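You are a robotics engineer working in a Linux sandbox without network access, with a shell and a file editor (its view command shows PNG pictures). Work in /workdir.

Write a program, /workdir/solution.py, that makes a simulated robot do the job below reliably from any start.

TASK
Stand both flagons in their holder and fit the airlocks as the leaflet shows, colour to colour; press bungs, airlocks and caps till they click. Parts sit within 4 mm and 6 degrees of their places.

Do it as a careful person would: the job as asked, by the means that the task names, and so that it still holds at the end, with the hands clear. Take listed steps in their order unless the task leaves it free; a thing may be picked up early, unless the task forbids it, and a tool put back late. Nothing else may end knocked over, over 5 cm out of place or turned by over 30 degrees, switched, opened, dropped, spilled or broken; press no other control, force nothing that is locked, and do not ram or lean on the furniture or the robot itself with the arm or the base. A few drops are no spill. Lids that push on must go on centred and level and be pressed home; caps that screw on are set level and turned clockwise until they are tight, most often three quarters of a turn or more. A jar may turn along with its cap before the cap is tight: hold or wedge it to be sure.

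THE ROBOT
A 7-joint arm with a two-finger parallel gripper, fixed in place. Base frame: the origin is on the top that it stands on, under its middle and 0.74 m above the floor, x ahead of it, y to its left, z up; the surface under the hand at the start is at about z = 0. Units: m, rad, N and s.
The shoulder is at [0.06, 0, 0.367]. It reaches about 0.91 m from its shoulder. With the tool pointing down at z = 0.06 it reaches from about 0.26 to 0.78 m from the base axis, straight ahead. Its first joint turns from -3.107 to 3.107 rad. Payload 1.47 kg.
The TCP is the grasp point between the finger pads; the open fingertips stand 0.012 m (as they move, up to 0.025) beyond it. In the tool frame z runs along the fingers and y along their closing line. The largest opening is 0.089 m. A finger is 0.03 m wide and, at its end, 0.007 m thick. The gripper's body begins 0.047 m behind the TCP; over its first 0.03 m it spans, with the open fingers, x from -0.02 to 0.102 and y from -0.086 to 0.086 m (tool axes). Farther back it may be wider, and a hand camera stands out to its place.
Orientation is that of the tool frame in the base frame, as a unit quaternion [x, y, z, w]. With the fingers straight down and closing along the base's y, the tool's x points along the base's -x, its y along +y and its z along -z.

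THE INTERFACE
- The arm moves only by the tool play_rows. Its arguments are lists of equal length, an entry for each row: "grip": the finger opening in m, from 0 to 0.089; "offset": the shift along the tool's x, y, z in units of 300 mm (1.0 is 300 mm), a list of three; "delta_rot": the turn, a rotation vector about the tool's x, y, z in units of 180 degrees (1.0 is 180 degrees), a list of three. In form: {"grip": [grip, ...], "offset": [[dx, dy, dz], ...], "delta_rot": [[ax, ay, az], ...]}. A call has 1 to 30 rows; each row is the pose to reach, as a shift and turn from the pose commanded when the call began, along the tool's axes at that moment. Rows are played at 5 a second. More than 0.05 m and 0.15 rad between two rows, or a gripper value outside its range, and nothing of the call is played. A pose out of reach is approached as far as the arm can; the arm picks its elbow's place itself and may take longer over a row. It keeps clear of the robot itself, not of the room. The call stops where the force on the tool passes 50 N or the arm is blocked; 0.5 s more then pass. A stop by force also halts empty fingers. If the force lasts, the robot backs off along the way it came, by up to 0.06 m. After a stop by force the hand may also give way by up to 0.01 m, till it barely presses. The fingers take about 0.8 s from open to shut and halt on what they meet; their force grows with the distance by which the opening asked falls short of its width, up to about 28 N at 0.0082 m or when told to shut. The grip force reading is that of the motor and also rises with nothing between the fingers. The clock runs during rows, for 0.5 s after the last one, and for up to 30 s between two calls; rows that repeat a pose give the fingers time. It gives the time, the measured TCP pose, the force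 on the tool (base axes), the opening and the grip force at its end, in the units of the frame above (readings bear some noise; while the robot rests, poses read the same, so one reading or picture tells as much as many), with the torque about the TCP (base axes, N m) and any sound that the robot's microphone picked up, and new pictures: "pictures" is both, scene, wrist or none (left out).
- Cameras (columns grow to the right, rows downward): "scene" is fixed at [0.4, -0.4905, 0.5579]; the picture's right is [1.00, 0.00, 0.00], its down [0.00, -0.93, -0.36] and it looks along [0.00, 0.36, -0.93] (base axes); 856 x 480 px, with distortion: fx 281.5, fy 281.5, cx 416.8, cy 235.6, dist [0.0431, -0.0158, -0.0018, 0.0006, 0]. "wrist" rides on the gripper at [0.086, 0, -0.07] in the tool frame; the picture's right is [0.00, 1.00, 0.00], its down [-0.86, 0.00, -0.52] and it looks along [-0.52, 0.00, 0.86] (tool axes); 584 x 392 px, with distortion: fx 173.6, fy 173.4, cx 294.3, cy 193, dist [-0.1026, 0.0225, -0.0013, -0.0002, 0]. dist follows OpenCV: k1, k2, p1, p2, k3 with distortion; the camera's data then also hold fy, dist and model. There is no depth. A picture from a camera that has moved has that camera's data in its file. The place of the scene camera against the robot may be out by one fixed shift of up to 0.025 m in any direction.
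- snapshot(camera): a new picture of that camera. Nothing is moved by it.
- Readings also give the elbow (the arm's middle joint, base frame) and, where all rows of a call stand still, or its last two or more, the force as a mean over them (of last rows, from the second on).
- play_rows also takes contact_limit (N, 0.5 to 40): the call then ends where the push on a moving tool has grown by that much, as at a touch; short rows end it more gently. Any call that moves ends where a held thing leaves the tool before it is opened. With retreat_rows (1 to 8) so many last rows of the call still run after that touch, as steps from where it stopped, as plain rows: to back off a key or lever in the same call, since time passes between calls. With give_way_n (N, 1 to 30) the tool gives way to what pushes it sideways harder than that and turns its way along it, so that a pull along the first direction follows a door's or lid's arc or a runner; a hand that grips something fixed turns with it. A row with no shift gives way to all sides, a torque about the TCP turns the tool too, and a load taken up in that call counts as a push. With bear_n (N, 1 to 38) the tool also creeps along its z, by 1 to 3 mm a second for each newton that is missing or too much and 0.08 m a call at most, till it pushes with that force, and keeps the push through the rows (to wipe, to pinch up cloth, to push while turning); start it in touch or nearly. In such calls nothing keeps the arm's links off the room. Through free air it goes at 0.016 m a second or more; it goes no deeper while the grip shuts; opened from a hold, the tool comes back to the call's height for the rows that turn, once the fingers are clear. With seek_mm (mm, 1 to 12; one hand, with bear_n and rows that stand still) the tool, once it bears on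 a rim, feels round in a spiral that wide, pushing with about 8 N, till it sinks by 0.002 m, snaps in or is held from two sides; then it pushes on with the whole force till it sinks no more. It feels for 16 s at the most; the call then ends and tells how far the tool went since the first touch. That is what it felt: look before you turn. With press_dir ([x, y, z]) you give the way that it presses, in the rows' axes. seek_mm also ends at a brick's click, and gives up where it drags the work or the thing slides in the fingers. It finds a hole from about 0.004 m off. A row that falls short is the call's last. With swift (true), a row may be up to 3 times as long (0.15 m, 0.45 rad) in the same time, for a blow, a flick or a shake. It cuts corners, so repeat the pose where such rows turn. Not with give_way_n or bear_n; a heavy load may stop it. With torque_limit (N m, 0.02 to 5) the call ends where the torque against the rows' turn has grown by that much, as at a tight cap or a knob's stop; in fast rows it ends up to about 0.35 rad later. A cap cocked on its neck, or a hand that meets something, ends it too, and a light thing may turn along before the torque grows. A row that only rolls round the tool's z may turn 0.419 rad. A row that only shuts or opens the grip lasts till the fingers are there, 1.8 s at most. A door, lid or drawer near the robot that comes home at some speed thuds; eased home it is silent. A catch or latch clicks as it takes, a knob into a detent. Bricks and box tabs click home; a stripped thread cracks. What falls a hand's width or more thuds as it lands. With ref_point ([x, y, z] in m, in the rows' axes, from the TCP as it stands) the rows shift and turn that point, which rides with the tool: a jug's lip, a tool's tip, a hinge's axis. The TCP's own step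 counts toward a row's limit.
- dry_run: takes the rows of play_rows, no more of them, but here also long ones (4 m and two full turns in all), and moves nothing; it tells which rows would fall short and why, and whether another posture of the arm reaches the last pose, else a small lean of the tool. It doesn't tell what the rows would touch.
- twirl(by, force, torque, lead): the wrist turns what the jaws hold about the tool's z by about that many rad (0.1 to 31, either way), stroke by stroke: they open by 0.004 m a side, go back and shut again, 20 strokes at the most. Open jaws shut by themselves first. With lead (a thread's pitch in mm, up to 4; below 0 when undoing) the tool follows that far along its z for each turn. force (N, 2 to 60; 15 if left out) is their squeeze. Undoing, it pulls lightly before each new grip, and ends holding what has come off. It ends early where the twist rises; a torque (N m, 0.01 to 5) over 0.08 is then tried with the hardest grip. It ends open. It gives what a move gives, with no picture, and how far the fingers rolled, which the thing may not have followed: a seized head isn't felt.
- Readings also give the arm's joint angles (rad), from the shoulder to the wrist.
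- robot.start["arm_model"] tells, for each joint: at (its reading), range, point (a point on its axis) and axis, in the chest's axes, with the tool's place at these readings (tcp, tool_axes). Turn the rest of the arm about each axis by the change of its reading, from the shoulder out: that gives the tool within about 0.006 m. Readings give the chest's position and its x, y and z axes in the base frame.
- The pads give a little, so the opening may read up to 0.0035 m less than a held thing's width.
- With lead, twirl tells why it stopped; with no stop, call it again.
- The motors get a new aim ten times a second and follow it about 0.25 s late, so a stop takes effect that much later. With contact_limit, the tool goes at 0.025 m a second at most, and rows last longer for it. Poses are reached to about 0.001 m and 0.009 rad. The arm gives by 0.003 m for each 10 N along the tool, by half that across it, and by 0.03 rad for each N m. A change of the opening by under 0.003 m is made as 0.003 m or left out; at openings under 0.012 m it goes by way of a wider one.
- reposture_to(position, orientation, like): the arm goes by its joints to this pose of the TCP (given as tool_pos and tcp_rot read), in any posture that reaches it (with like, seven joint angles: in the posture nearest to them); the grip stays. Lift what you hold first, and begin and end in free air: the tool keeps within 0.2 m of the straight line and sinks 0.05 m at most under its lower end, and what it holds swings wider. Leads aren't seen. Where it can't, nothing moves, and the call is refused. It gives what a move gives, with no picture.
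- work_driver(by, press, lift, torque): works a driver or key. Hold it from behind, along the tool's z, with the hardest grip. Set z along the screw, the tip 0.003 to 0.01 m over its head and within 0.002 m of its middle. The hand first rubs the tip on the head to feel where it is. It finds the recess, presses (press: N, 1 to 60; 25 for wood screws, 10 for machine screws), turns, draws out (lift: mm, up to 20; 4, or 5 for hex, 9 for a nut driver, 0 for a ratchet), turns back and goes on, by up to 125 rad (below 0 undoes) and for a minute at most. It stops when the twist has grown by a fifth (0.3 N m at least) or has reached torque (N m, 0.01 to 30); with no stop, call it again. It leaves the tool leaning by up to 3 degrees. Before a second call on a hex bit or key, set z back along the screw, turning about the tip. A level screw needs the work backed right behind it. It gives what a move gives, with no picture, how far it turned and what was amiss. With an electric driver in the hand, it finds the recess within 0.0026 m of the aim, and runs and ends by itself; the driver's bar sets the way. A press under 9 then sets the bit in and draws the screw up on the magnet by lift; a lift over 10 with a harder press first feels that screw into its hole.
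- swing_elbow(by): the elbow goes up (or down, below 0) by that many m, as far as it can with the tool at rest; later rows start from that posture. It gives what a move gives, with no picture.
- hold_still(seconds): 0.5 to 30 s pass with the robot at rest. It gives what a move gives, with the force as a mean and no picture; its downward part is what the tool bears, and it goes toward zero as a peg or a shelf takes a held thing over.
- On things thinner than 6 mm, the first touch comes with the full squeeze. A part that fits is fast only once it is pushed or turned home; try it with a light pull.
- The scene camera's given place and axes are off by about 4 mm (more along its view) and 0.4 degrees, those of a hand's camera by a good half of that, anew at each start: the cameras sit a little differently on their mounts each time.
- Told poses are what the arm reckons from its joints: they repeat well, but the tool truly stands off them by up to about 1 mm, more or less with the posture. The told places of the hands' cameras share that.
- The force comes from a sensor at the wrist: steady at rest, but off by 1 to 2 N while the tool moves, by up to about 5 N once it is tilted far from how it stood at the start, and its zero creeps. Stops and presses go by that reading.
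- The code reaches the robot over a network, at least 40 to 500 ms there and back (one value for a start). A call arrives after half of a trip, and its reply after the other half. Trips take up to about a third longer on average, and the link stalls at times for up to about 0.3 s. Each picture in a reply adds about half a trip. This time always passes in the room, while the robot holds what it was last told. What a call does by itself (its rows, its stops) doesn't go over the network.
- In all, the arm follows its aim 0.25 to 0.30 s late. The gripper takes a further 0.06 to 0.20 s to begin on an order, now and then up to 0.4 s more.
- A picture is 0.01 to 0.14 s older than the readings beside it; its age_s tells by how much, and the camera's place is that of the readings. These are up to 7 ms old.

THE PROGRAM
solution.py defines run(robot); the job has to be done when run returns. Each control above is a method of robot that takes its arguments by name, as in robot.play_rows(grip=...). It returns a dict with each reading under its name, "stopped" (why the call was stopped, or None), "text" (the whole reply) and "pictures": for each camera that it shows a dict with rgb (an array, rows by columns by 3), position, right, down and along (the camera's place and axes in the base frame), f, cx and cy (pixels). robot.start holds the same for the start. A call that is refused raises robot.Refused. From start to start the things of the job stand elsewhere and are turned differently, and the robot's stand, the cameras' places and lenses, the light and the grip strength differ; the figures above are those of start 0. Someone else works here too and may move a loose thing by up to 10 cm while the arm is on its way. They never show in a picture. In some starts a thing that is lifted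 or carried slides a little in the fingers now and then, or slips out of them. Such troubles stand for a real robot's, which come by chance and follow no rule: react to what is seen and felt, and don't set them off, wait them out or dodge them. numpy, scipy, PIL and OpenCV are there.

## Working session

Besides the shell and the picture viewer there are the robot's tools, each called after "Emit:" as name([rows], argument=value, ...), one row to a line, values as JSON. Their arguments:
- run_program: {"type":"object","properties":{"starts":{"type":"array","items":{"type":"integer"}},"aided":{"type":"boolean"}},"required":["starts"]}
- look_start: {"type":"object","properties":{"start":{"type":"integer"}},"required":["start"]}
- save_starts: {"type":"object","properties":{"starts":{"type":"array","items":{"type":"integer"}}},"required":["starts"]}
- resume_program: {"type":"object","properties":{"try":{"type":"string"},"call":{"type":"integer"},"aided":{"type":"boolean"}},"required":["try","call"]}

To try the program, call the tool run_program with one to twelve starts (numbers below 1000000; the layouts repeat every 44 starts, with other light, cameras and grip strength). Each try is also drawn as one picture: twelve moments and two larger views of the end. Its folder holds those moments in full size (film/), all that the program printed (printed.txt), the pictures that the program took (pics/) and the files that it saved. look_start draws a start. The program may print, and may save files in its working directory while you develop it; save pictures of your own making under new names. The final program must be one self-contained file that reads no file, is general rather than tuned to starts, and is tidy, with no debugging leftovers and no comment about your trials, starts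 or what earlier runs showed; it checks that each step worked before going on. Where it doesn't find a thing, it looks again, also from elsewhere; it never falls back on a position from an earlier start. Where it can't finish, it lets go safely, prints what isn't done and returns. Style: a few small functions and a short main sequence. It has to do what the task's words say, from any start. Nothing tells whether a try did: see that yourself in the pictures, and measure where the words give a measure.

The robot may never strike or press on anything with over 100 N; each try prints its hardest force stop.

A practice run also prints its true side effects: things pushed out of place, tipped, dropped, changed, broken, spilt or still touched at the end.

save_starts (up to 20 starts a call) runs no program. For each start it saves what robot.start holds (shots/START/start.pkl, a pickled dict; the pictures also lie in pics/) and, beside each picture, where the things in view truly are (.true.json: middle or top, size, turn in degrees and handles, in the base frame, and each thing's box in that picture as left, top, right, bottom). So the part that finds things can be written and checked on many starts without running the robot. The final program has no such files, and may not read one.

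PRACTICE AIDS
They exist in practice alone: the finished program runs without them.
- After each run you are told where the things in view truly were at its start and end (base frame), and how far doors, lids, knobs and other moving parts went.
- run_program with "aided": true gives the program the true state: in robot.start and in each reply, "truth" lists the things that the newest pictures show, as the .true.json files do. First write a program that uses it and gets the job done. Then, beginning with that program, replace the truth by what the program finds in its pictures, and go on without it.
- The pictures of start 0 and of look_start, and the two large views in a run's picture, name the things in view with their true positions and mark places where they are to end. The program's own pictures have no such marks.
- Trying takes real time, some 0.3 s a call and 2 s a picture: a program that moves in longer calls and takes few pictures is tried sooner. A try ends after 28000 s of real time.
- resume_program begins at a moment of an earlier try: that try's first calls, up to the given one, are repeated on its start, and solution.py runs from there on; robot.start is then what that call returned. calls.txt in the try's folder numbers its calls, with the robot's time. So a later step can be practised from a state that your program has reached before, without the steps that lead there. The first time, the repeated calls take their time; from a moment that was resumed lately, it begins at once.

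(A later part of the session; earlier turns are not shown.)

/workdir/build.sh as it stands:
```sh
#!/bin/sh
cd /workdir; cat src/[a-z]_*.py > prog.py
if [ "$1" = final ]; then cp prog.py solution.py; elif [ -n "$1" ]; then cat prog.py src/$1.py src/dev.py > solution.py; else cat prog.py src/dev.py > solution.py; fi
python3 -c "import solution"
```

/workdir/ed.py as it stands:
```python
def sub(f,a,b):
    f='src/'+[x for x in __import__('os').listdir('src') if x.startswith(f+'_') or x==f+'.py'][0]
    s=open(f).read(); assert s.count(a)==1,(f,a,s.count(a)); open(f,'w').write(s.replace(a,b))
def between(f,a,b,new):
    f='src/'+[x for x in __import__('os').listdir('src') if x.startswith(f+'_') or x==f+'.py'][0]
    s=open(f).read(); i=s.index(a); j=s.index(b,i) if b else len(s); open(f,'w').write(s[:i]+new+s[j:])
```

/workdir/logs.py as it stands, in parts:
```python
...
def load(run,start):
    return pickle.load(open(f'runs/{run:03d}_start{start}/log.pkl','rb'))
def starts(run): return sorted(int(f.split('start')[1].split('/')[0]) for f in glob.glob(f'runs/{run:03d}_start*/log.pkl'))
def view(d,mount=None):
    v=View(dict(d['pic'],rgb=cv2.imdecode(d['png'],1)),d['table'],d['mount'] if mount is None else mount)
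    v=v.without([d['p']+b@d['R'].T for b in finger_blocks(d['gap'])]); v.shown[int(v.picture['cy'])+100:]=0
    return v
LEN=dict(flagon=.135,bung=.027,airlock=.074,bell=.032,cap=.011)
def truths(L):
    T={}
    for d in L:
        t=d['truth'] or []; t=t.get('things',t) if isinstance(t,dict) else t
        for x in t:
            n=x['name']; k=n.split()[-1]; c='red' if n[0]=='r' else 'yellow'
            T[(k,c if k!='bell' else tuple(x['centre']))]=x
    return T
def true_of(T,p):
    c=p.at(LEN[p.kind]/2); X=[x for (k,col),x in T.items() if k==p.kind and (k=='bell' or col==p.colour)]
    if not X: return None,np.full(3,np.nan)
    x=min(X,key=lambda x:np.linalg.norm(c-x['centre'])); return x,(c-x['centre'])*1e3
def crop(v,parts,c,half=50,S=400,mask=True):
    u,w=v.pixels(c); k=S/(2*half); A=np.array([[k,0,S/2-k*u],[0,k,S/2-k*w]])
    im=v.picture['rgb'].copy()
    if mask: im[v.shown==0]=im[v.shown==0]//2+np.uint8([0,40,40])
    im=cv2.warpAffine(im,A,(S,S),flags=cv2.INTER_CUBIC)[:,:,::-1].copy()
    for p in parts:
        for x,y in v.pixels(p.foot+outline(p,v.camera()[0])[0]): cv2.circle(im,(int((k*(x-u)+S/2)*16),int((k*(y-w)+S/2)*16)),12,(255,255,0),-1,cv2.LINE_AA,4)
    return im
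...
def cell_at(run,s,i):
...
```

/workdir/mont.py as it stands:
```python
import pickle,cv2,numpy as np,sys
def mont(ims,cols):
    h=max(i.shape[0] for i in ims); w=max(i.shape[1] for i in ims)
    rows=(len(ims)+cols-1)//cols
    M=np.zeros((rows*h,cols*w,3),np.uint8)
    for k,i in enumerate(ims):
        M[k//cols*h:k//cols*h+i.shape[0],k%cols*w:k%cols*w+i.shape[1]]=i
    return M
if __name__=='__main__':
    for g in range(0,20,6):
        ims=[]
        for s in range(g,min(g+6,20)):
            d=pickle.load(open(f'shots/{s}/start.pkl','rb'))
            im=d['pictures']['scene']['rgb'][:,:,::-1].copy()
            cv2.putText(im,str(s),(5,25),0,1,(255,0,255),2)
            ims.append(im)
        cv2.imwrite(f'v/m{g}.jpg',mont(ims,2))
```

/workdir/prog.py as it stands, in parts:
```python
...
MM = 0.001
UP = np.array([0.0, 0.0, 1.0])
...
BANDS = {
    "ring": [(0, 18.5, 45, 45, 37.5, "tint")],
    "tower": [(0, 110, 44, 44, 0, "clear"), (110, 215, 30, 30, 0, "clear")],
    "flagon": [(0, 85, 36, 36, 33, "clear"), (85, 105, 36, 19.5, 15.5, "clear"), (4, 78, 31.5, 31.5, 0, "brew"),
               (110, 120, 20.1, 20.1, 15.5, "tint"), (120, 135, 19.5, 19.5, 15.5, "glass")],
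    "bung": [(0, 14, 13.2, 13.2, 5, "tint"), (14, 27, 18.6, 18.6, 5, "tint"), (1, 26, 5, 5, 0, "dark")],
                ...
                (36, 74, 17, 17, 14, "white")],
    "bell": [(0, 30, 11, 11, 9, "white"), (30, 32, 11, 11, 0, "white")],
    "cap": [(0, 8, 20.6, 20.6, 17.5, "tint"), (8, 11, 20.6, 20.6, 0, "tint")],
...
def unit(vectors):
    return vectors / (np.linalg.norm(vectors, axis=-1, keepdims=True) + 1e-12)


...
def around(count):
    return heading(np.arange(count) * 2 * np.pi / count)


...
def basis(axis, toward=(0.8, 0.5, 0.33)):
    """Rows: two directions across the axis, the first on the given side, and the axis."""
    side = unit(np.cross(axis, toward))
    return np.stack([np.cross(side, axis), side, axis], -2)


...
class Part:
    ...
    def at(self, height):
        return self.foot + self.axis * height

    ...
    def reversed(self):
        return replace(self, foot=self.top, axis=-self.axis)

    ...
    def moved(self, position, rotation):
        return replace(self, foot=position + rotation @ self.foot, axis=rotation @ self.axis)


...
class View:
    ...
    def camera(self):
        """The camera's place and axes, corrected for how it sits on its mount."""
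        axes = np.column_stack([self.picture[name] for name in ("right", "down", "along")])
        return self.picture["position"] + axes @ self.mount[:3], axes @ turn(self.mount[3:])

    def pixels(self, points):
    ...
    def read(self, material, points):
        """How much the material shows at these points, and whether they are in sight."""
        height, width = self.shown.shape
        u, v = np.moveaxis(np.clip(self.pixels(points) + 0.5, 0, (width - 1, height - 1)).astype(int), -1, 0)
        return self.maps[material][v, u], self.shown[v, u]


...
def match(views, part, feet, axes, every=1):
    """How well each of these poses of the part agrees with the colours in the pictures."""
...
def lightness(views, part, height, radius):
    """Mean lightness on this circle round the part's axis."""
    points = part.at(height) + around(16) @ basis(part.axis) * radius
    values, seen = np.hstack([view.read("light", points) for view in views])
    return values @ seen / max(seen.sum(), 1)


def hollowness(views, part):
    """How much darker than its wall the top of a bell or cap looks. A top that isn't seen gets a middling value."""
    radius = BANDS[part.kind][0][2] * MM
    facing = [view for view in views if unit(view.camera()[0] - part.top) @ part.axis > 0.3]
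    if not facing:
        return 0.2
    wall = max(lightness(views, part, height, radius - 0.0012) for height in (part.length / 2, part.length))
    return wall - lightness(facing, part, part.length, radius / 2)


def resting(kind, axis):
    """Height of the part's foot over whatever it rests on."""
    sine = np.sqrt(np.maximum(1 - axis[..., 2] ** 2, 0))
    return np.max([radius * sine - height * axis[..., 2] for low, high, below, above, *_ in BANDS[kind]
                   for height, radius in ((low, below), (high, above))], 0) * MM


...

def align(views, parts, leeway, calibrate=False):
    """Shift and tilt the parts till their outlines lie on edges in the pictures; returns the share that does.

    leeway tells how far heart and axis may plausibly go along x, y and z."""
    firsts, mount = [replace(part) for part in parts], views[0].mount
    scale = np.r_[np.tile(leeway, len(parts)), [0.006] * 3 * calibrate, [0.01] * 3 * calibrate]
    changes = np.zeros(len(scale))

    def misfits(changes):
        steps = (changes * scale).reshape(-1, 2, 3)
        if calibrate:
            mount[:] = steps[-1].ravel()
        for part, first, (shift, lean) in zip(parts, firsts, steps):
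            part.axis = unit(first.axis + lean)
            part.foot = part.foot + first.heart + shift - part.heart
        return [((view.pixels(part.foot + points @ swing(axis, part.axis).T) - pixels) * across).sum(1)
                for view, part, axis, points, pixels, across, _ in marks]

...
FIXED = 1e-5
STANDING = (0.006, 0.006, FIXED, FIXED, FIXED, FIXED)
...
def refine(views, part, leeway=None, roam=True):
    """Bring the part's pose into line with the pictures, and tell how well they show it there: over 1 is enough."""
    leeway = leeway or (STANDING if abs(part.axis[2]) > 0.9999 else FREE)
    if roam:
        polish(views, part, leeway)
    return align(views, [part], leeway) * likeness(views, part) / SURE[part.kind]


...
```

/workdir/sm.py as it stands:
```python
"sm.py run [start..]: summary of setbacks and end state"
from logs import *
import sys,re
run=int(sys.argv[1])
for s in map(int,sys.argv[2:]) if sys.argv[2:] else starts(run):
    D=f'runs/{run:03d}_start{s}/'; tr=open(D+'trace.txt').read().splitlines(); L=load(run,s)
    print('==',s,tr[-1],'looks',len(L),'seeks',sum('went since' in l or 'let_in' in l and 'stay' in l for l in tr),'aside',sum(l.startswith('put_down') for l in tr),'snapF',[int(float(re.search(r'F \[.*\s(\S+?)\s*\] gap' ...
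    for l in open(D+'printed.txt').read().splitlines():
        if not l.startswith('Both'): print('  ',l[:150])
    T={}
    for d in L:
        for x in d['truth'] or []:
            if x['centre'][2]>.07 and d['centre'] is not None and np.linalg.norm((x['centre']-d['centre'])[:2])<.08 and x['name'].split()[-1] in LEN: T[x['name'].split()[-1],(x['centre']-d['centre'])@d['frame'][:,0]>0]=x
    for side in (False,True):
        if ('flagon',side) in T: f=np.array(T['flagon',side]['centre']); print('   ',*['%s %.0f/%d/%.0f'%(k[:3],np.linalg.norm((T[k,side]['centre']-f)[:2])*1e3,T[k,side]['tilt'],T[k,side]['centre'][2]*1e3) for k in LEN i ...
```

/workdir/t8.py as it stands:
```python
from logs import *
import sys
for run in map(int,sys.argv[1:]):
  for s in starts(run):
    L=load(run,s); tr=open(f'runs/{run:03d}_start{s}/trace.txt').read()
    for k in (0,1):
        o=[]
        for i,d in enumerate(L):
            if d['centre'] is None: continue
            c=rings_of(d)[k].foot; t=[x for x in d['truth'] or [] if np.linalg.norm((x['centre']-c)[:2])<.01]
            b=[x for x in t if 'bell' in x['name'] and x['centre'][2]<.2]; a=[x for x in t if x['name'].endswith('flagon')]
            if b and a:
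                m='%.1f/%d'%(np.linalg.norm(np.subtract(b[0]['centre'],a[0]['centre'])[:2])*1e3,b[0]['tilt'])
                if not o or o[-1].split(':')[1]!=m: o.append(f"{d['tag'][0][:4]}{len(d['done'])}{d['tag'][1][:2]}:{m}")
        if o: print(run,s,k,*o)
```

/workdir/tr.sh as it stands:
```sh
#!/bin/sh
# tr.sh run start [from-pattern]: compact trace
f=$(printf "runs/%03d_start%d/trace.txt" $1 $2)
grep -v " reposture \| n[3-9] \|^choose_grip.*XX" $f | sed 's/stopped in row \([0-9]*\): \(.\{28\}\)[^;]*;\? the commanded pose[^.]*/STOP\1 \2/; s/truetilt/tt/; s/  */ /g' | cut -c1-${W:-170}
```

```bash
cd /workdir && timeout 300 python3 sm.py 28 | grep -v "^   S" | cut -c1-120; timeout 200 python3 t8.py 28
```

```text
== 3 real 1031 cpu 89 looks 68 seeks 6 aside 1 snapF [23, 19, 24, 28, 24, 18]
    fla 0/0/80 bun 0/0/147 air 0/0/177 bel 1/0/196 cap 0/0/212
    fla 0/0/80 bun 0/0/147 air 0/0/177 bel 1/0/196 cap 0/0/212
== 15 real 958 cpu 94 looks 65 seeks 4 aside 2 snapF [30, 24, 20, 25, 14, 16]
    fla 0/0/80 bun 0/0/147 air 0/0/177 bel 1/0/196 cap 0/0/212
    fla 0/0/80 bun 0/0/147 air 0/0/177 bel 1/0/196 cap 0/0/212
== 17 real 1068 cpu 84 looks 70 seeks 6 aside 1 snapF [15, 28, 28, 20, 22, 26]
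    fla 0/0/80 bun 0/0/147 air 0/0/177 bel 2/0/196 cap 0/0/212
    fla 0/0/80 bun 0/0/147 air 0/0/177 bel 1/0/196 cap 0/0/212
== 20 real 938 cpu 72 looks 64 seeks 1 aside 1 snapF [28, 3, 33, 16, 15, 17]
    fla 0/0/80 bun 0/0/147 air 0/0/177 bel 1/0/196 cap 0/0/212
    fla 0/0/80 bun 0/0/147 air 0/0/177 bel 1/0/196 cap 0/0/212
== 21 real 534 cpu 131 looks 35 seeks 0 aside 1 snapF []
== 28 real 832 cpu 78 looks 60 seeks 5 aside 0 snapF [26, 28, 26, 29, 17, 21]
    fla 0/0/80 bun 0/0/147 air 0/0/177 bel 1/0/196 cap 0/0/212
    fla 0/0/80 bun 0/0/147 air 0/0/177 bel 3/0/196 cap 0/0/212
== 29 real 1042 cpu 73 looks 61 seeks 8 aside 1 snapF [18, 23, 26, 24, 26, 16]
    fla 0/0/80 bun 0/0/147 air 0/0/177 bel 1/0/196 cap 0/0/212
    fla 0/0/80 bun 0/0/147 air 0/0/177 bel 0/0/196 cap 0/0/212
== 30 real 1097 cpu 96 looks 65 seeks 8 aside 2 snapF [17, 19, 32, 21, 15, 20]
    fla 0/0/80 bun 0/0/147 air 0/0/177 bel 1/0/196 cap 0/0/212
    fla 0/0/80 bun 0/0/147 air 0/0/177 bel 1/0/196 cap 0/0/212
== 41 real 892 cpu 76 looks 60 seeks 2 aside 1 snapF [29, 28, 31, 26, 19, 20]
    fla 0/0/80 bun 0/0/147 air 0/0/177 bel 1/0/196 cap 0/0/212
    fla 0/0/80 bun 0/0/147 air 0/0/177 bel 1/0/196 cap 0/0/212
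== 42 real 1726 cpu 154 looks 108 seeks 19 aside 4 snapF [0, 22, 25, 22, 17, 24]
    fla 0/0/80 bun 0/0/147 air 0/0/177 bel 1/0/196 cap 0/0/212
    fla 0/0/80 bun 0/0/147 air 0/0/177 bel 2/0/196 cap 0/0/212
28 3 0 insp6fi:1.0/0 insp8fi:1.4/0
28 3 1 insp7fi:1.4/0
28 15 0 insp6fi:1.0/0
28 15 1 insp7fi:1.0/0
28 17 0 insp6fi:2.0/0
28 17 1 insp7fi:1.0/0
28 20 0 insp6fi:1.4/0
28 20 1 insp7fi:1.0/0
28 28 0 insp6fi:1.4/0 insp8pr:1.0/0 insp8fi:1.4/0
28 28 1 insp7fi:2.2/0 insp9fi:2.8/0
28 29 0 insp6fi:1.0/0
28 29 1 insp7fi:0.0/0
28 30 0 insp6fi:2.0/0 insp8pr:1.0/0
28 30 1 insp7fi:1.0/0
28 41 0 insp6fi:0.0/0 insp8fi:1.0/0
28 41 1 insp7fi:1.0/0 insp9fi:1.4/0
28 42 0 insp6fi:1.0/0
28 42 1 insp7fi:1.4/0 insp9fi:2.2/0
```

```bash
cd /workdir && W=140 ./tr.sh 28 42 | grep -B12 -A1 "^!! insert" | grep -v "^LOOK\|^!! fit" | head -28; echo == 3;  W=140 ./tr.sh 28 3 | grep -B9 -A6 "^!! pick" | grep -v "^LOOK\|^!! fit" | head -28; echo == 29; W=140 ./tr.sh 28 29 | grep -B12 -A1 "^!! insert" | grep -v "^LOOK\|^!! fit"; echo == 20; W=140 ./tr.sh 28 20 | grep -B26 -A22 "^!! press" | grep -v "^LOOK\|^!! fit"
```

```text
 277 stay grip p [213. -17. 52.1] F [-0.5 0.5 -0.1] gap 21.3 
 278 shift pick p [212.3 -17.1 102.7] F [-0.5 0.6 -0.3] gap 21.3 
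pick red bell ok
sight_load [ 287.2 -135.1 252.8] [ 0.2 -0. 57.3] err [3.3 1.9 3.8] tt 0
align red airlock 0.42 [ 287.7 -134.9 140. ]
sight_mouth [ 287.7 -134.9 140. ] err [-0.3 0.1 0. ] tt 0
 283 shift bring p [ 294. -131.4 266.3] F [-0.4 0.3 0.6] gap 21.3 
 284 shift let_in p [ 293.9 -131.3 266.3] F [-0.5 0.5 0.3] gap 21.3 STOP3 the force on the tool change
 285 stay let_in p [ 294.5 -131.2 266.3] F [-0.6 0.9 2.7] gap 21.3 
 286 stay let_in p [ 295.8 -132.4 265.1] F [-0.5 1. 0.2] gap 0.0 STOP10 the held thing left the tool.0013, -0.0015, -0.0011]
 287 stay let_in p [ 298.3 -136.1 253.7] F [0.1 0.9 3.9] gap 0.0 the tool went since the first touch: [0.0022, -0.0041, -0.0028]
!! insert the red bell did not go in
--
 357 stay grip p [621. -40.7 31.1] F [-0.8 0.3 -0.9] gap 20.6 
 358 shift pick p [620.7 -41.2 81.9] F [-0.8 0.3 -0.9] gap 20.6 
pick red bell ok
sight_load [ 287.7 -134.7 247.1] [ 0.1 -0. 57.3] err [0.8 0.3 0.1] tt 180
align red airlock 0.21 [ 288.7 -134. 140. ]
sight_mouth [ 287.7 -134.9 140. ] err [-0.3 -0.9 0. ] tt 0
 364 shift bring p [ 307. -130.1 265.3] F [-0.3 1. 0.9] gap 20.6 
 365 shift let_in p [ 307. -130.2 255. ] F [-0.5 0.9 1.5] gap 20.6 STOP13 the force on the tool change
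 366 stay let_in p [ 307.1 -130.2 255. ] F [-0.6 0.9 1.4] gap 20.6 
 367 stay let_in p [ 305.7 -130.2 254.4] F [-0.4 1.1 1.6] gap 20.6 the tool went since the first touch: [-0.0013, 0.0, -0.0002]
 368 stay let_in p [ 302.1 -128.2 254.6] F [1.3 0.9 7.2] gap 20.6 the tool went since the first touch: [-0.0036, 0.0017, 0.0]
!! insert the red bell did not go in
--
 404 stay grip p [ 573.7 -136.8 31.3] F [-0.7 0.2 -0.2] gap 20.6 
 405 shift pick p [ 574. -136.1 80.9] F [-0.8 0.4 -0.6] gap 20.6 
== 3
refine yellow bell n1 1.7 foot [ 557.9 -329.7 -0. ] tilt 0.0 err [-1.1 -0.7 -0. ] tt 0
refine yellow bell n1 1.7 foot [ 557.9 -329.6 0. ] tilt 0.0 err [-1.1 -0.6 0. ] tt 0
 244 shift close_in p [ 557.4 -329.5 83. ] F [ 0.4 -0.5 0.8] gap 43.5 
refine yellow bell n1 2.0 foot [ 557.8 -329.4 0. ] tilt 0.0 err [-1.2 -0.4 0. ] tt 0
refine yellow bell n1 2.0 foot [ 557.8 -329.4 0. ] tilt 0.0 err [-1.2 -0.4 0. ] tt 0
 246 shift close_in p [ 557.7 -329.5 48.5] F [ 0.7 -0.6 0.6] gap 43.5 
 247 stay grip p [ 557.7 -329.5 48.6] F [ 0.6 -0.4 0.6] gap 0.0 
 248 stay grip p [ 557.7 -329.5 48.6] F [ 0.7 -0.4 0.7] gap 43.5 
!! pick the fingers did not close on the yellow bell
 249 shift let_go p [ 557.7 -329.6 99.3] F [ 0.9 -0.6 0.4] gap 43.5 
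== 29
 182 shift close_in p [732.3 122.9 33. ] F [-0.3 0. 0.1] gap 56.4 
 183 stay grip p [732.3 123. 33.2] F [-0.5 0.1 0.3] gap 34.0 
 184 shift pick p [732.6 123.1 82.5] F [-0.4 -0.1 0. ] gap 34.0 
pick red airlock ok
sight_load [600.4 240.9 195.2] [ 0.1 0. 57.3] err [-3.6 5.9 1.2] tt 5
sight_mouth [600.8 241.4 133. ] err [-1.2 0.4 -0.5] tt 0
 190 shift bring p [593.9 254.3 229.2] F [-0.5 0.1 -0.2] gap 34.0 
 191 shift let_in p [593.9 254.3 227. ] F [-0.4 0.2 0.4] gap 34.0 STOP4 the force on the tool change
 192 stay let_in p [594. 254.6 227. ] F [-0.9 -0.1 2.6] gap 34.0 
 193 stay let_in p [593.9 255.4 227. ] F [-0.2 -0.3 1.1] gap 34.0 the tool went since the first touch: [0.0001, 0.0007, -0.0001]
 194 stay let_in p [593.3 250.1 228.1] F [-0.6 0.3 -0.5] gap 34.0 the tool went since the first touch: [-0.0006, -0.0051, 0.0011]
!! insert the red airlock did not go in
== 20
sight_load [ 208.9 -521.5 196.2] [-0.1 -0.2 57.3] err [0.8 0.4 1.2] tt 1
sight_mouth [ 208.8 -521.8 133. ] err [ 0.8 1.2 -0.5] tt 0
 176 shift bring p [ 223.2 -521.8 227.5] F [ 0.4 -0.5 -0.3] gap 32.8 
 177 shift let_in p [ 223.7 -522.3 206.7] F [ 0.3 -0.5 0.5] gap 32.8 STOP29 the force on the tool change
 178 stay grip p [ 223.1 -521.5 206.8] F [ 0.4 -0.5 -0.1] gap 37.1 
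 179 stay grip p [ 223.1 -521.5 206.7] F [ 0.3 -0.4 -0.2] gap 46.7 
 180 shift release p [ 223.2 -521.3 256.9] F [ 0.6 -0.4 -0.2] gap 47.3 
insert yellow airlock ok
align yellow airlock 0.63 [ 209.7 -521.7 140. ]
inspect yellow airlock ok [ 209.7 -521.7 140. ] [0. 0. 1.] err [ 1.7 0.3 -1. ] tt 0
 185 stay grip p [ 209.1 -522. 279. ] F [-0.1 0.2 -0.2] gap 22.0 
 186 shift press p [ 209.5 -522.1 245. ] F [-0.2 0.1 -0.1] gap 22.0 
 187 stay press p [ 209.5 -522.1 245.2] F [-0.2 -0.1 0. ] gap 22.0 
 188 shift press p [ 209.3 -521.5 242.7] F [-0.2 0. -0.2] gap 22.0 
 189 shift press p [ 210.5 -521.5 240.7] F [-0.3 -0.3 0.5] gap 22.0 
 190 shift press p [ 210.3 -522.1 240.7] F [-0.2 0.5 4.7] gap 22.0 
 191 shift press p [ 210.4 -522.4 240.6] F [-0.4 1.4 7.6] gap 22.0 
 192 shift press p [ 210.5 -522.6 240.5] F [-0.4 2.4 12.1] gap 22.3 
 193 shift press p [ 210.4 -522.9 240.5] F [-0.9 4. 15.5] gap 22.3 
 194 shift press p [ 210.3 -522.8 240.4] F [-0.9 4.4 19.6] gap 22.3 
 195 shift press p [ 210.2 -522.6 240.3] F [-0.5 3.9 22. ] gap 22.9 
 196 shift press p [ 210.1 -520.7 239.7] F [-0.6 5.5 25.2] gap 23.2 
 197 shift press p [ 210.4 -521.4 241.7] F [-0.2 1. 5. ] gap 13.3 STOP2 the held thing left the tool
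 198 shift press p [ 211.6 -527. 264.3] F [-0.2 0.1 -0.4] gap 22.3 
 199 shift press p [ 210.6 -527.6 304.6] F [-0.1 -0.1 -0.3] gap 22.3 
!! press the yellow airlock did not click
 200 shift let_go p [ 211.2 -527.3 354.9] F [-0.2 -0.1 -0.1] gap 22.3 
align yellow airlock 0.49 [ 208.6 -522.6 140. ]
search yellow airlock ok [ 208.6 -522.6 140. ] [0. 0. 1.] err [ 0.6 0.4 -1. ] tt 0
align yellow airlock 0.68 [ 210.1 -522.8 140. ]
inspect yellow airlock ok [ 210.1 -522.8 140. ] [0. 0. 1.] err [ 2.1 0.2 -1. ] tt 0
 213 stay grip p [ 209.2 -521.3 279.6] F [-0.2 -0.1 0.1] gap 22.3 
 214 shift press p [ 209.8 -523.5 244.3] F [0.1 0.1 0.1] gap 22.3 
 215 stay press p [ 209.8 -523.5 244.5] F [0. 0.1 0.3] gap 22.3 
 216 shift press p [ 209.9 -523.6 242.1] F [ 0. -0.1 0. ] gap 22.3 
 217 shift press p [ 210.5 -522.7 240.7] F [-0.1 0.2 2.1] gap 22.3 
 218 shift press p [ 210.5 -522.7 240.7] F [-0.1 0.5 5.2] gap 22.3 
 219 shift press p [ 210.7 -523.5 240.5] F [-0.8 2.6 10.2] gap 22.9 
 220 shift press p [ 210.7 -523.3 240.4] F [-0.8 3. 13.1] gap 22.9 
 221 shift press p [ 210.8 -523. 240.4] F [-0.9 4.5 17.6] gap 22.0 
 222 shift press p [ 210.8 -522.5 240.1] F [-1.1 5. 20.2] gap 22.3 
 223 shift press p [ 210.6 -522.1 240. ] F [-0.7 4.7 24. ] gap 22.3 
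 224 shift press p [ 210.6 -521.8 240.1] F [-0.9 4.8 26.6] gap 22.9 
```

```bash
cd /workdir && W=140 ./tr.sh 28 42 | grep -B22 -m1 "^!! insert" | head -12; W=140 ./tr.sh 28 42 | grep "^search\|^hollow\|^choose_grip red bell.*XXX\|^!! ins\|^put_down\|^sight_load.*24[5-9]" | tail -n 32 | tr '\n' ';' | cut -c1-2200; echo; W=140 ./tr.sh 28 3 | grep -A12 "^!! pick" | grep search; W=140 ./tr.sh 28 29 | grep -B22 -m1 "^!! insert" | grep "LOOK\|choose"
```

```text
choose_grip red bell lean 45 flip -1 low 0.024 play 0.022 cost 0.8
 269 stay grip p [ 374.3 -223.2 290. ] F [-0.6 0.1 -1.1] gap 43.7 
LOOK 51 close_in pick
refine red bell n1 2.7 foot [204. -20. 0.] tilt 0.0 err [2. 0. 0.] tt 0
refine red bell n1 2.7 foot [203.9 -20. 0. ] tilt 0.0 err [ 1.9 -0. 0. ] tt 0
 274 shift close_in p [210.6 -18.2 86.7] F [-0.4 0.7 -0.2] gap 43.7 
LOOK 52 close_in pick
refine red bell n1 1.4 foot [206.1 -19. 0. ] tilt 0.0 err [4.1 1. 0. ] tt 0
refine red bell n1 1.4 foot [206.2 -19. 0. ] tilt 0.0 err [4.2 1. 0. ] tt 0
 276 shift close_in p [212.9 -16.9 52. ] F [-0.5 0.9 -0.2] gap 43.7 
 277 stay grip p [213. -17. 52.1] F [-0.5 0.5 -0.1] gap 21.3 
 278 shift pick p [212.3 -17.1 102.7] F [-0.5 0.6 -0.3] gap 21.3 
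put_down ok;search red airlock ok [ 540.3 -183.3 16.1] [0.9 0.5 0. ] err [0.3 0.2 0.7] tt 90;search yellow flagon ok [406.4 -93.5 -0. ] [0. 0. 1.] err [ 0.4 -0.5 -0.5] tt 0;sight_load [ 375.1 -222.5 249.1] [ 0.1 0.2 57.3] err [ 0.2 -0.4 0.1] tt 0;!! insert the red bell did not go in;hollowness 0.66;hollowness 0.92;search red bell ok [576.1 -52.6 11.7] [1. 0.3 0. ] err [ 0.6 -0.5 0.7] tt 90;sight_load [ 287.7 -134.7 247.1] [ 0.1 -0. 57.3] err [0.8 0.3 0.1] tt 180;!! insert the red bell did not go in;put_down ok;hollowness 0.83;hollowness 0.85;search red bell ok [ 529.6 -136.1 11.3] [ 1. 0. -0.] err [ 0.6 -0.1 1.2] tt 90;sight_load [ 287.7 -134.6 249.3] [ 0. -0.1 57.3] err [-0.3 0.4 0.3] tt 179;!! insert the red bell did not go in;put_down ok;hollowness 1.25;hollowness 0.74;search red bell ok [346.5 40.4 10.9] [0.9 0.5 0. ] err [0.5 0.2 1. ] tt 90;sight_load [ 288. -135.4 247.7] [-0.2 0.1 57.3] err [-0.1 -0.4 -0.3] tt 179;!! insert the red bell did not go in;put_down ok;hollowness 0.20;hollowness 0.20;search red bell ok [466.7 -36.1 10.9] [-0.5 -0.9 -0. ] err [-0. -0.1 0.9] tt 90;sight_load [ 287. -135.5 248.8] [-0.1 0. 57.3] err [0. 0.5 0.8] tt 1;sight_load [ 375. -223.1 249.6] [-0.1 -0.3 57.3] err [-0. -0.1 0.1] tt 0;sight_load [ 287.3 -133.2 248.8] [ 0. 0.1 57.3] err [ 0.3 -0.2 0.3] tt 0;

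search yellow bell ok [ 592.7 -290.7 0. ] [0. 0. 1.] err [-0.3 -0.7 0. ] tt 0
choose_grip red airlock lean 60 flip 1 low 0.04 play 0.022 cost 0.6
choose_grip red airlock lean 60 flip 1 low 0.04 play 0.022 cost 0.6
LOOK 32 close_in pick
LOOK 33 close_in pick
LOOK 34 insert fit
```

```bash
cd /workdir && cat > t6.py <<'E'
from logs import *
L=load(28,42); ims=[]
I=[i for i,d in enumerate(L) if d['tag'][2]=='examine']; print(I)
for i in [51,52,53]+I:
    d=L[i]; v=view(d); p=Part(**d['held']).moved(d['p'],d['R']) if d['held'] else Part(**d['parts'][7])
    im=crop(v,[],p.heart,35,300,mask=False); cv2.putText(im,str(i),(5,20),0,.6,(255,0,255),2)
    u=v.pixels(p.top)-v.pixels(p.heart); cv2.circle(im,tuple((150+u*300/70).astype(int)),3,(0,0,255),-1); ims.append(im)
    print(i,p.axis,'facing %.2f'%(unit(v.camera()[0]-p.heart)@p.axis),'dist %.2f'%np.linalg.norm(v.camera()[0]-p.heart),[(x['tilt'],x['yaw']) for x in d['truth'] if 'bell' in x['name'] and np.linalg.norm(x['centre']-p.heart)<.02])
cv2.imwrite('v/a.jpg',mont(ims,4))
E
timeout 250 python3 t6.py
```

```text
[68, 69, 76, 77, 84, 85, 92, 93]
51 [0. 0. 1.] facing 0.70 dist 0.17 [(0, 105.0)]
52 [-0.  0.  1.] facing 0.46 dist 0.13 [(0, 105.0)]
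53 [ 0.003 -0.001  1.   ] facing 0.22 dist 0.12 [(0, 121.0)]
68 [0.984 0.138 0.11 ] facing 0.72 dist 0.17 [(90, 105.0)]
69 [0.984 0.138 0.11 ] facing -0.59 dist 0.17 [(90, 105.0)]
76 [-1.    -0.007 -0.016] facing 0.57 dist 0.17 [(90, 90.0)]
77 [-1.    -0.007 -0.016] facing -0.83 dist 0.17 [(90, 90.0)]
84 [ 0.863  0.505 -0.024] facing 0.70 dist 0.17 [(90, 120.0)]
85 [ 0.863  0.505 -0.024] facing -0.63 dist 0.17 [(90, 120.0)]
92 [-0.468 -0.874  0.135] facing 0.31 dist 0.17 [(90, 150.0)]
93 [-0.468 -0.874  0.135] facing 0.00 dist 0.17 [(90, 150.0)]
```

View /workdir/v/a.jpg

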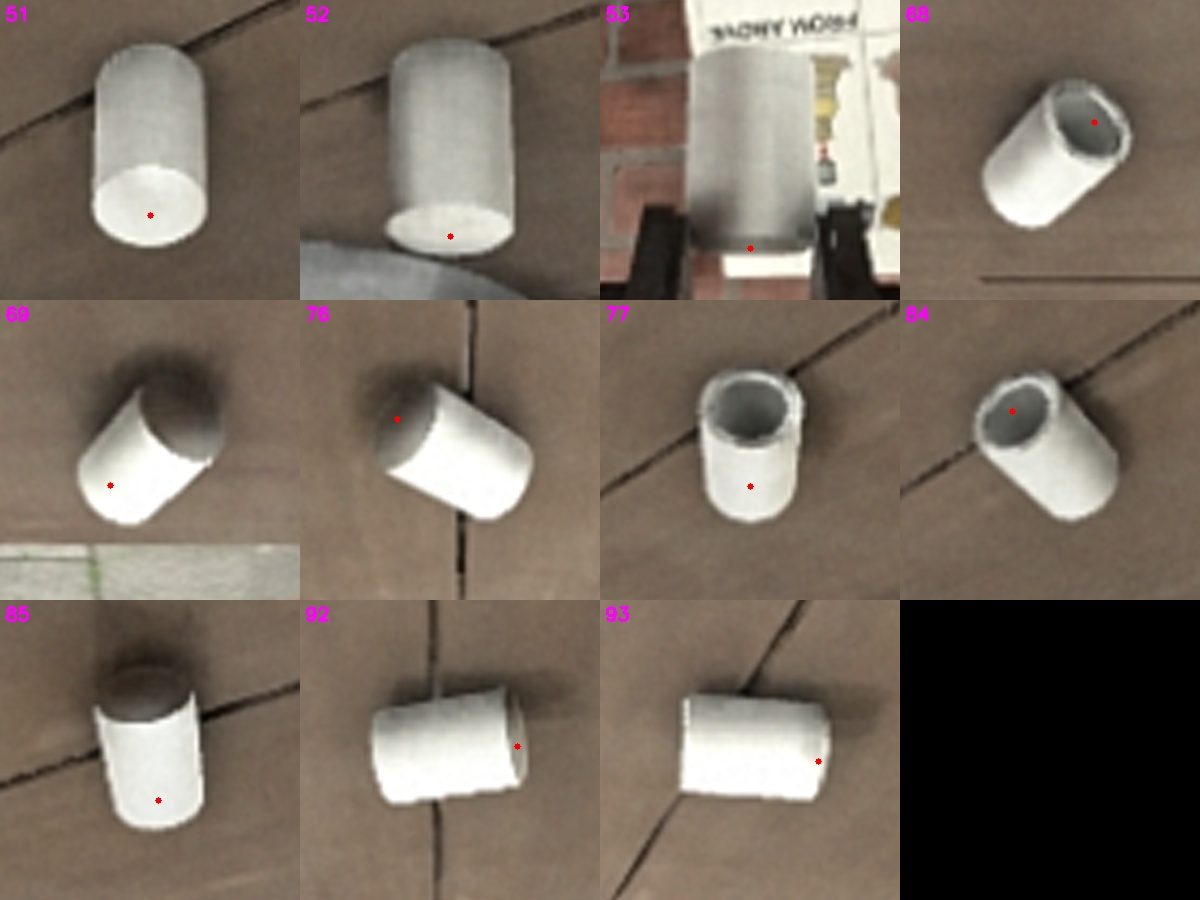

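```bash
cd /workdir && cat > t9.py <<'E'
"close_in accuracy statistics from traces"
import glob,re,numpy as np
R={}
for f in sorted(glob.glob('runs/02[578]_start*/trace.txt')):
    lean=0; n=0
    for l in open(f):
        m=re.match(r'choose_grip \w+ (\w+) lean (\d+) flip (\S+)',l)
        if m: lean=int(m[2]); flip=int(m[3]); n=0
        m=re.match(r'refine \w+ (\w+) n1 (\S+) .* tilt (\S+) err \[(.*)\] true',l)
        if m:
            n+=1; e=np.array(m[4].split(),float)
            if n%2 and float(m[2])>1: R.setdefault((m[1],'lie' if float(m[3])>45 else 'up',lean*flip if float(m[3])<45 else 0,n//2),[]).append(np.hypot(*e[:2]))
for k in sorted(R):
    if k[3]==1: print(k[:3],len(R[k]),'first',np.percentile(R[k[:3]+(0,)],[50,100]).round(1),'second',np.percentile(R[k],[50,100]).round(1))
E
python3 t9.py; cat > t6.py <<'E'
from logs import *
L=load(28,42); ims=[]
for i in (51,52):
    d=L[i]; v=view(d); p=Part(**d['parts'][7]); x=[x for x in d['truth'] if 'bell' in x['name'] and np.linalg.norm(x['centre']-p.heart)<.02][0]
    t=replace(p,foot=np.array(x['centre'])*(1,1,0)); ims.append(crop(v,[t],t.heart,35,400))
    q=replace(t); print(refine([v],q,STANDING,False),(q.foot-t.foot)*1e3); ims.append(crop(v,[q],t.heart,35,400))
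cv2.imwrite('v/a.jpg',mont(ims,4))
E
timeout 250 python3 t6.py; cat t_exam.py
```

```text
('airlock', 'lie', 0) 52 first [0.8 2.4] second [1. 2.]
('airlock', 'up', -52) 2 first [0.6 3.2] second [2.3 3.6]
('airlock', 'up', 52) 1 first [1. 1.] second [0.7 0.7]
('bell', 'lie', 0) 4 first [0.5 1. ] second [0.5 1.9]
('bell', 'up', -45) 1 first [1.6 2. ] second [4.2 4.2]
('bell', 'up', -30) 3 first [1.2 1.3] second [1.9 2.4]
('bell', 'up', -15) 4 first [0.7 1.3] second [0.7 1.2]
('bell', 'up', 0) 16 first [0.6 1.3] second [0.5 1.3]
('bell', 'up', 15) 5 first [0.8 1.2] second [0.8 1.3]
('bell', 'up', 30) 1 first [0.9 0.9] second [0.9 0.9]
('bell', 'up', 45) 1 first [0.8 0.8] second [0.6 0.6]
('bung', 'up', -30) 5 first [0.7 1.6] second [1.7 2.1]
('bung', 'up', -15) 10 first [0.7 1.2] second [0.9 1.4]
('bung', 'up', 0) 23 first [0.8 1.8] second [1.  1.8]
('bung', 'up', 15) 1 first [0.7 0.7] second [1.3 1.3]
('cap', 'up', -30) 2 first [0.8 0.8] second [0.6 0.7]
('cap', 'up', -15) 10 first [0.7 1.5] second [0.6 1.6]
('cap', 'up', 0) 15 first [0.8 2.3] second [0.8 2.2]
('cap', 'up', 15) 2 first [1. 1.] second [1.1 1.3]
('cap', 'up', 45) 1 first [0.4 0.4] second [0.3 0.3]
('flagon', 'lie', 0) 2 first [1.3 2.1] second [1.1 1.7]
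('flagon', 'up', -30) 2 first [1.  1.1] second [0.9 0.9]
('flagon', 'up', -15) 6 first [0.8 1.8] second [1.  1.2]
('flagon', 'up', 0) 23 first [0.7 1.8] second [0.9 2.3]
('flagon', 'up', 15) 5 first [1.  1.4] second [1.4 1.8]
('flagon', 'up', 30) 3 first [0.9 1.4] second [0.9 1.7]
2.653600130512349 [ 1.974  0.009 -0.   ]
1.3551598371736162 [ 3.994  0.973 -0.   ]
from t_inv import *
L,cell,V=make_cell(24,1)
for k,idx,c in ((6,(9,10,11),(.65,-.234)),(6,(14,15,16),(.466,.039)),(8,(17,18,19),(.508,-.157)),(2,(20,21,22),(.62,-.165)),(2,(25,26,27),(.311,.199)),(3,(30,31,32),(.584,-.048)),(9,(35,36,37),(.479,-.153)),(7,(40,41,42),(.551,-.056)),(1,(45,46,47),(.511,.075))):
    for p in cell.parts: p.foot=None
    p=cell.parts[k]; W=[view(L[i]) for i in idx]; t=time.time()
    r0=prog.refine; sc=[]
    def r1(v,q,*a):
        s=r0(v,q,*a); sc.append('%.1f@%.0f'%(s,np.degrees(np.arccos(np.clip(q.axis[2],-1,1))))); return s
    prog.refine=r1
    ok=locate(cell,p,W,np.r_[c,0]+lattice((-.03,-.03,0),(.03,.03,0),.003),True); prog.refine=r0
    print(p,ok,'%.0fs'%(time.time()-t),*sc,end=' ')
    if ok:
        x,e=true_of(truths([L[i] for i in idx]),p); print('err',e.round(1),p.axis.round(2),x['tilt'],*(['hollow %.2f %.2f'%(hollowness(W,p),hollowness(W,p.reversed()))] if p.kind in('bell','cap') else []))
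    else: print()
L=load(23,1)
for i in (53,57,58,59,60,61,62,66,67,71,77):
    d=L[i]; a=min([Part(**p) for p in d['parts'] if p['kind']=='airlock' and p['foot'] is not None],key=lambda a:np.linalg.norm(a.top-d['p'])); s=Part('bell','red',a.foot+UP*.04,UP); W=[view(d)]
    print(i,'%.2f'%(lightness(W,s,.032,.0065)-lightness(W,s,.034,.0155)),end='; ')
```

View /workdir/v/a.jpg

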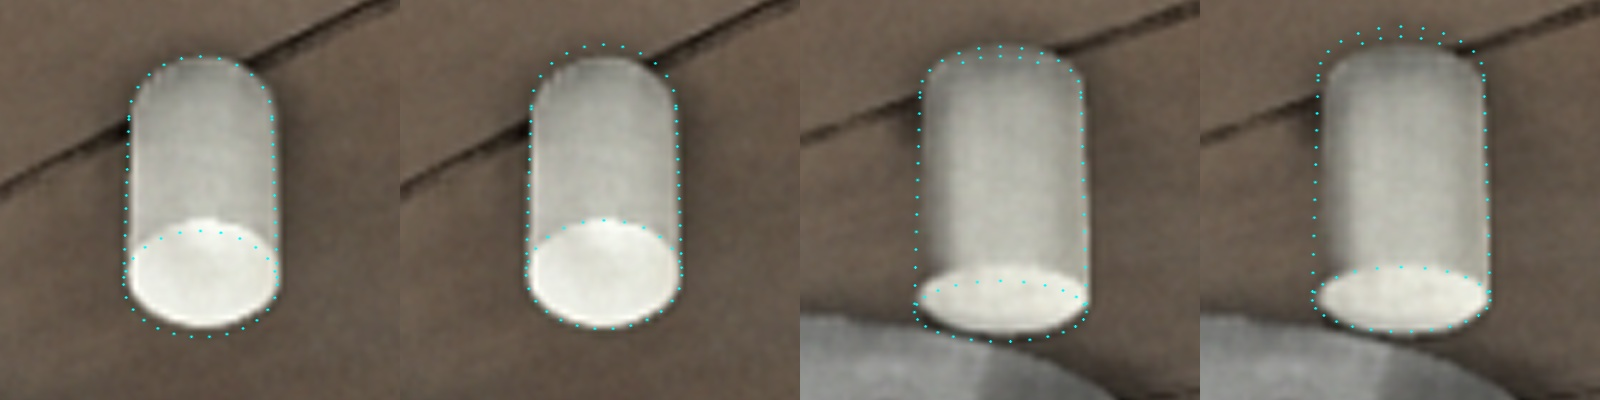

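```bash
cd /workdir && python3 - <<'E'
from ed import *
sub('a','"bell": [(0, 30, 11, 11, 9, "white"), (30, 32, 11, 11, 0, "white")]','"bell": [(0, 28, 11, 11, 9, "white"), (28, 30.2, 11, 11, 0, "white")]')
between('b','def hollowness','def resting','''def hollowness(views, part):
    """How much a rim stands out round a darker middle at the top of a bell or cap. Middling if the top isn't seen."""
    view = max(views, key=lambda view: unit(view.camera()[0] - part.top) @ part.axis)
    if unit(view.camera()[0] - part.top) @ part.axis < 0.3:
        return 0.15
    radius = BANDS[part.kind][0][2] * MM
    spokes = around(24)[:, None] @ basis(part.axis) * np.linspace(radius - 0.003, radius, 7)[:, None]
    return np.percentile(view.read("light", part.top + spokes)[0].max(1), 25) - lightness([view], part, part.length, radius / 2)


''')
sub('c','def align(views, parts, leeway, calibrate=False):','def align(views, parts, leeway, axes=np.eye(3), calibrate=False):')
sub('c','leeway tells how far heart and axis may plausibly go along x, y and z."""','leeway tells how far heart and axis may plausibly go along each of the axes."""')
sub('c','in zip(parts, firsts, steps):','in zip(parts, firsts, steps @ axes.T):')
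E
./build.sh; cat > t6.py <<'E'
from logs import *
L=load(28,42); cell,_=cell_at(28,42,68)
for I in ((68,69),(76,77),(84,85),(92,93)):
    V=[view(L[i]) for i in I]; p=Part(**L[I[0]]['parts'][7]); s=refine(V,p); print(I,'%.1f'%s,p.axis,'%.2f %.2f'%(hollowness(V,p),hollowness(V,p.reversed())))
E
timeout 250 python3 t6.py; timeout 400 python3 t_exam.py
```

```text
(68, 69) 1.8 [0.963 0.268 0.025] 0.54 -0.29
(76, 77) 1.9 [-1.    -0.    -0.011] -0.25 0.73
(84, 85) 1.6 [0.873 0.487 0.01 ] 0.61 -0.10
(92, 93) 2.4 [-0.491 -0.871 -0.006] 0.15 0.15
yellow bell True 2s 1.6@0 0.9@110 0.3@96 1.6@0 1.3@180 err [ 0.5 -0.7 -0. ] [0. 0. 1.] 0 hollow -0.03 0.15
yellow bell True 1s 0.3@0 2.0@90 0.3@0 0.2@0 0.1@0 0.3@180 0.1@180 0.1@180 err [ 0.7 -0.2  1.5] [ 1.   -0.01  0.  ] 90 hollow -0.22 0.57
yellow cap True 2s 1.8@0 0.4@96 0.5@113 0.2@114 1.8@0 0.2@0 1.2@180 0.2@180 2.4@1 err [ 0.4 -0.1  0.3] [0. 0. 1.] 0 hollow -0.04 0.15
yellow bung True 4s 1.7@0 0.1@0 0.1@0 0.3@85 0.1@80 0.4@92 1.7@0 0.2@0 0.1@0 0.5@180 0.1@180 0.2@180 0.4@86 0.4@99 err [ 0.8 -0.7 -0.5] [0. 0. 1.] 0
yellow bung True 4s 0.5@0 0.1@0 0.2@0 0.1@0 2.3@89 0.3@111 0.3@92 0.4@0 0.4@0 0.2@0 0.4@180 0.2@180 0.1@180 2.4@89 0.4@64 0.2@62 err [0.2 0.  1.2] [ 1.   -0.    0.02] 90
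red bung True 3s 0.3@0 0.3@0 3.4@67 0.4@92 0.4@99 0.3@0 0.2@0 0.2@0 0.5@180 0.2@180 0.1@180 3.5@64 err [ 0.4 -0.1  1.8] [0.46 0.78 0.43] 65
red cap True 2s 1.2@0 0.8@92 0.3@99 0.4@98 1.2@0 0.4@0 1.5@0 1.4@180 0.3@180 1.2@180 2.2@27 err [0.3 0.4 0.3] [-0.44 -0.13  0.89] 158 hollow 0.40 0.15
red bell True 1s 0.8@0 2.6@92 2.6@91 0.8@0 0.3@0 0.7@180 0.2@180 err [0.5 0.3 1.9] [ 0.   -1.   -0.03] 90 hollow 0.15 0.28
red flagon True 5s 0.3@0 0.1@0 0.2@0 2.5@85 2.8@92 1.7@103 0.3@0 0.1@0 0.2@0 0.3@180 0.3@180 0.3@180 err [ 1.8 -1.2  4.5] [-0.31  0.95 -0.04] 90
53 -0.15; 57 -0.13; 58 0.18; 59 0.33; 60 0.20; 61 0.24; 62 0.24; 66 -0.15; 67 0.19; 71 0.18; 77 0.19; 
```

```bash
cd /workdir && cat > t_load.py <<'E'
"in-hand fits on logged insert looks"
from logs import *
import sys
D=[]
for run in (25,27,28):
  for s in starts(run):
    L=load(run,s)
    for i,d in enumerate(L):
        if d['tag'][0]=='insert' and d['held']:
            p=Part(**d['held']).moved(d['p'],d['R']); x,e=true_of(truths([d]),p)
            if x and np.linalg.norm(e)<20 and x['tilt']<90: D.append((run,s,i,d,x))
pickle.dump(D,open('v/loads.pkl','wb')); print(len(D))
E
timeout 250 python3 t_load.py; cat > t6.py <<'E'
from logs import *
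D=pickle.load(open('v/loads.pkl','rb')); R={}
for run,s,i,d,x in D:
    v=view(d); p=Part(**d['held']).moved(d['p'],d['R']); y=d['R'][:,1]; away_=unit(np.cross(y,UP)); away_*=np.sign(away_@(p.foot-v.camera()[0]))
    F=np.column_stack([away_,y,UP]); row=[]
    for lee in (None,(FIXED,FIXED,.005,FIXED,FIXED,FIXED),(.005,FIXED,FIXED,FIXED,FIXED,FIXED),(.005,FIXED,.005,FIXED,FIXED,FIXED),(.005,FIXED,.005,.05,FIXED,FIXED),(.005,.002,.005,.05,.02,FIXED)):
        q=replace(p); sh=align([v],[q],lee,F) if lee else 0
        row.append(np.r_[(q.at(LEN[p.kind]/2)-x['centre'])@F*1e3,np.degrees(np.arccos(min(q.axis[2],1)))-x['tilt'],sh])
    R.setdefault(p.kind,[]).append(row)
    if (run,s,i) in ((28,29,34),(28,42,53)): print(np.array(row).round(1))
for k,a in R.items():
    a=np.array(a); print(k,len(a))
    for j,n in enumerate(('none','vert','hori','both','+tilt','+y')): print('  ',n,'med',np.median(a[:,j],0).round(1),'sd',a[:,j,:4].std(0).round(1),'max',abs(a[:,j,:4]-np.median(a[:,j,:4],0)).max(0).round(1),'minshare %.2f'%a[:,j,4].min())
E
timeout 550 python3 t6.py
```

```text
207
[[-6.9  0.2  1.2 -4.9  0. ]
 [-6.9  0.2  5.  -4.9  0.2]
 [-5.   0.2  1.2 -4.9  0.3]
 [-5.7  0.2  2.7 -4.9  0.3]
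 [-2.9  0.2 -1.3 -3.8  0.3]
 [-2.7  0.5 -0.8 -2.9  0.4]]
[[-3.8  0.   0.1  0.2  0. ]
 [-3.8  0.  -1.2  0.2  0.2]
 [-1.6  0.   0.1  0.2  0.3]
 [-1.7  0.  -1.3  0.2  0.3]
 [-1.7  0.  -1.3  0.1  0.3]
 [-2.3  0.5 -1.3  0.1  0.3]]
flagon 46
   none med [ 1.  -0.1 -0.1  0.1  0. ] sd [1.2 0.5 0.7 0.9] max [4.6 1.2 1.8 5. ] minshare 0.00
   vert med [ 1.  -0.1  0.4  0.1  0.3] sd [1.2 0.5 0.8 0.9] max [4.6 1.2 1.8 5. ] minshare 0.15
   hori med [ 1.1 -0.1 -0.1  0.1  0.3] sd [1.4 0.5 0.7 0.9] max [5.4 1.2 1.8 5. ] minshare 0.11
   both med [-0.1 -0.1  1.3  0.1  0.3] sd [1.5 0.5 1.1 0.9] max [5.4 1.2 4.9 5. ] minshare 0.16
   +tilt med [-0.3 -0.1  1.3  0.2  0.3] sd [1.6 0.5 1.2 1. ] max [5.4 1.2 4.3 4.5] minshare 0.13
   +y med [-0.2  0.1  1.3  0.2  0.4] sd [1.6 0.6 1.2 0.8] max [4.9 1.7 4.3 3.3] minshare 0.14
bung 46
   none med [0.8 0.  0.3 0.1 0. ] sd [0.7 0.4 0.5 0.4] max [1.6 1.  1.2 1. ] minshare 0.00
   vert med [0.8 0.  0.6 0.1 0.3] sd [0.7 0.4 0.6 0.4] max [1.6 1.  1.5 1. ] minshare 0.20
   hori med [1.1 0.  0.3 0.1 0.4] sd [1.  0.4 0.5 0.4] max [3.1 1.  1.2 1. ] minshare 0.25
   both med [ 2.3  0.  -0.6  0.1  0.4] sd [0.8 0.4 0.7 0.4] max [2.1 1.  1.3 1. ] minshare 0.27
   +tilt med [ 2.8 -0.  -1.   0.3  0.4] sd [0.8 0.4 0.7 0.5] max [2.1 1.  1.5 1.2] minshare 0.28
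   +y med [ 2.9  0.2 -0.9  0.4  0.5] sd [0.8 0.7 0.6 0.5] max [2.5 1.5 1.5 1.2] minshare 0.29
airlock 42
   none med [-0.8 -0.   0.7 -0.9  0. ] sd [1.4 0.4 0.9 0.9] max [6.1 0.8 2.  4.1] minshare 0.00
   vert med [-0.8 -0.   0.7 -0.9  0.4] sd [1.4 0.4 1.9 0.9] max [6.1 0.8 6.8 4.1] minshare 0.21
   hori med [-0.8 -0.   0.7 -0.9  0.4] sd [1.2 0.4 0.9 0.9] max [4.2 0.8 2.  4.1] minshare 0.20
   both med [-0.7 -0.   0.6 -0.9  0.5] sd [1.2 0.4 0.8 0.9] max [4.9 0.8 2.1 4.1] minshare 0.23
   +tilt med [-0.6 -0.   0.5 -0.6  0.6] sd [1.7 0.4 1.2 2.2] max [5.5 0.8 3.6 6.8] minshare 0.24
   +y med [-0.5  0.2  0.5 -0.6  0.6] sd [1.4 0.5 1.1 2.2] max [4.9 1.4 3.  7.2] minshare 0.26
bell 37
   none med [-0.4 -0.   0.   0.2  0. ] sd [1.  0.4 0.8 0.5] max [3.4 1.1 2.6 2.1] minshare 0.00
   vert med [-0.4  0.   1.8  0.2  0.4] sd [1.  0.4 0.9 0.5] max [3.4 1.  2.9 2.1] minshare 0.08
   hori med [ 1.1 -0.   0.   0.2  0.5] sd [1.2 0.4 0.8 0.5] max [3.5 1.1 2.6 2.1] minshare 0.10
   both med [0.4 0.  0.7 0.2 0.5] sd [1.1 0.4 0.9 0.5] max [3.2 1.  2.1 2.1] minshare 0.13
   +tilt med [0.4 0.  0.7 0.2 0.5] sd [1.1 0.4 0.9 0.5] max [3.3 1.  2.  2.1] minshare 0.13
   +y med [0.5 0.2 0.7 0.2 0.5] sd [1.1 0.5 0.9 0.5] max [3.  1.1 2.  2.1] minshare 0.09
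cap 36
   none med [ 0.  -0.  -0.2  0.1  0. ] sd [0.6 0.5 1.6 0.8] max [1.5 1.3 6.  4.9] minshare 0.00
   vert med [ 0.  -0.   0.1  0.1  0.6] sd [0.6 0.5 0.7 0.8] max [1.5 1.3 2.1 4.9] minshare 0.29
   hori med [ 0.6 -0.  -0.2  0.1  0.6] sd [1.4 0.5 1.6 0.8] max [3.9 1.3 6.  4.9] minshare 0.29
   both med [ 1.3 -0.  -0.8  0.1  0.6] sd [1.  0.5 0.8 0.8] max [2.7 1.3 2.5 4.9] minshare 0.39
   +tilt med [ 1.5 -0.  -0.9  0.3  0.7] sd [1.  0.5 0.9 0.9] max [2.8 1.3 2.8 5. ] minshare 0.39
   +y med [ 1.5  0.2 -1.1  0.3  0.8] sd [1.  0.6 0.8 0.9] max [2.9 1.2 2.6 5. ] minshare 0.39
```

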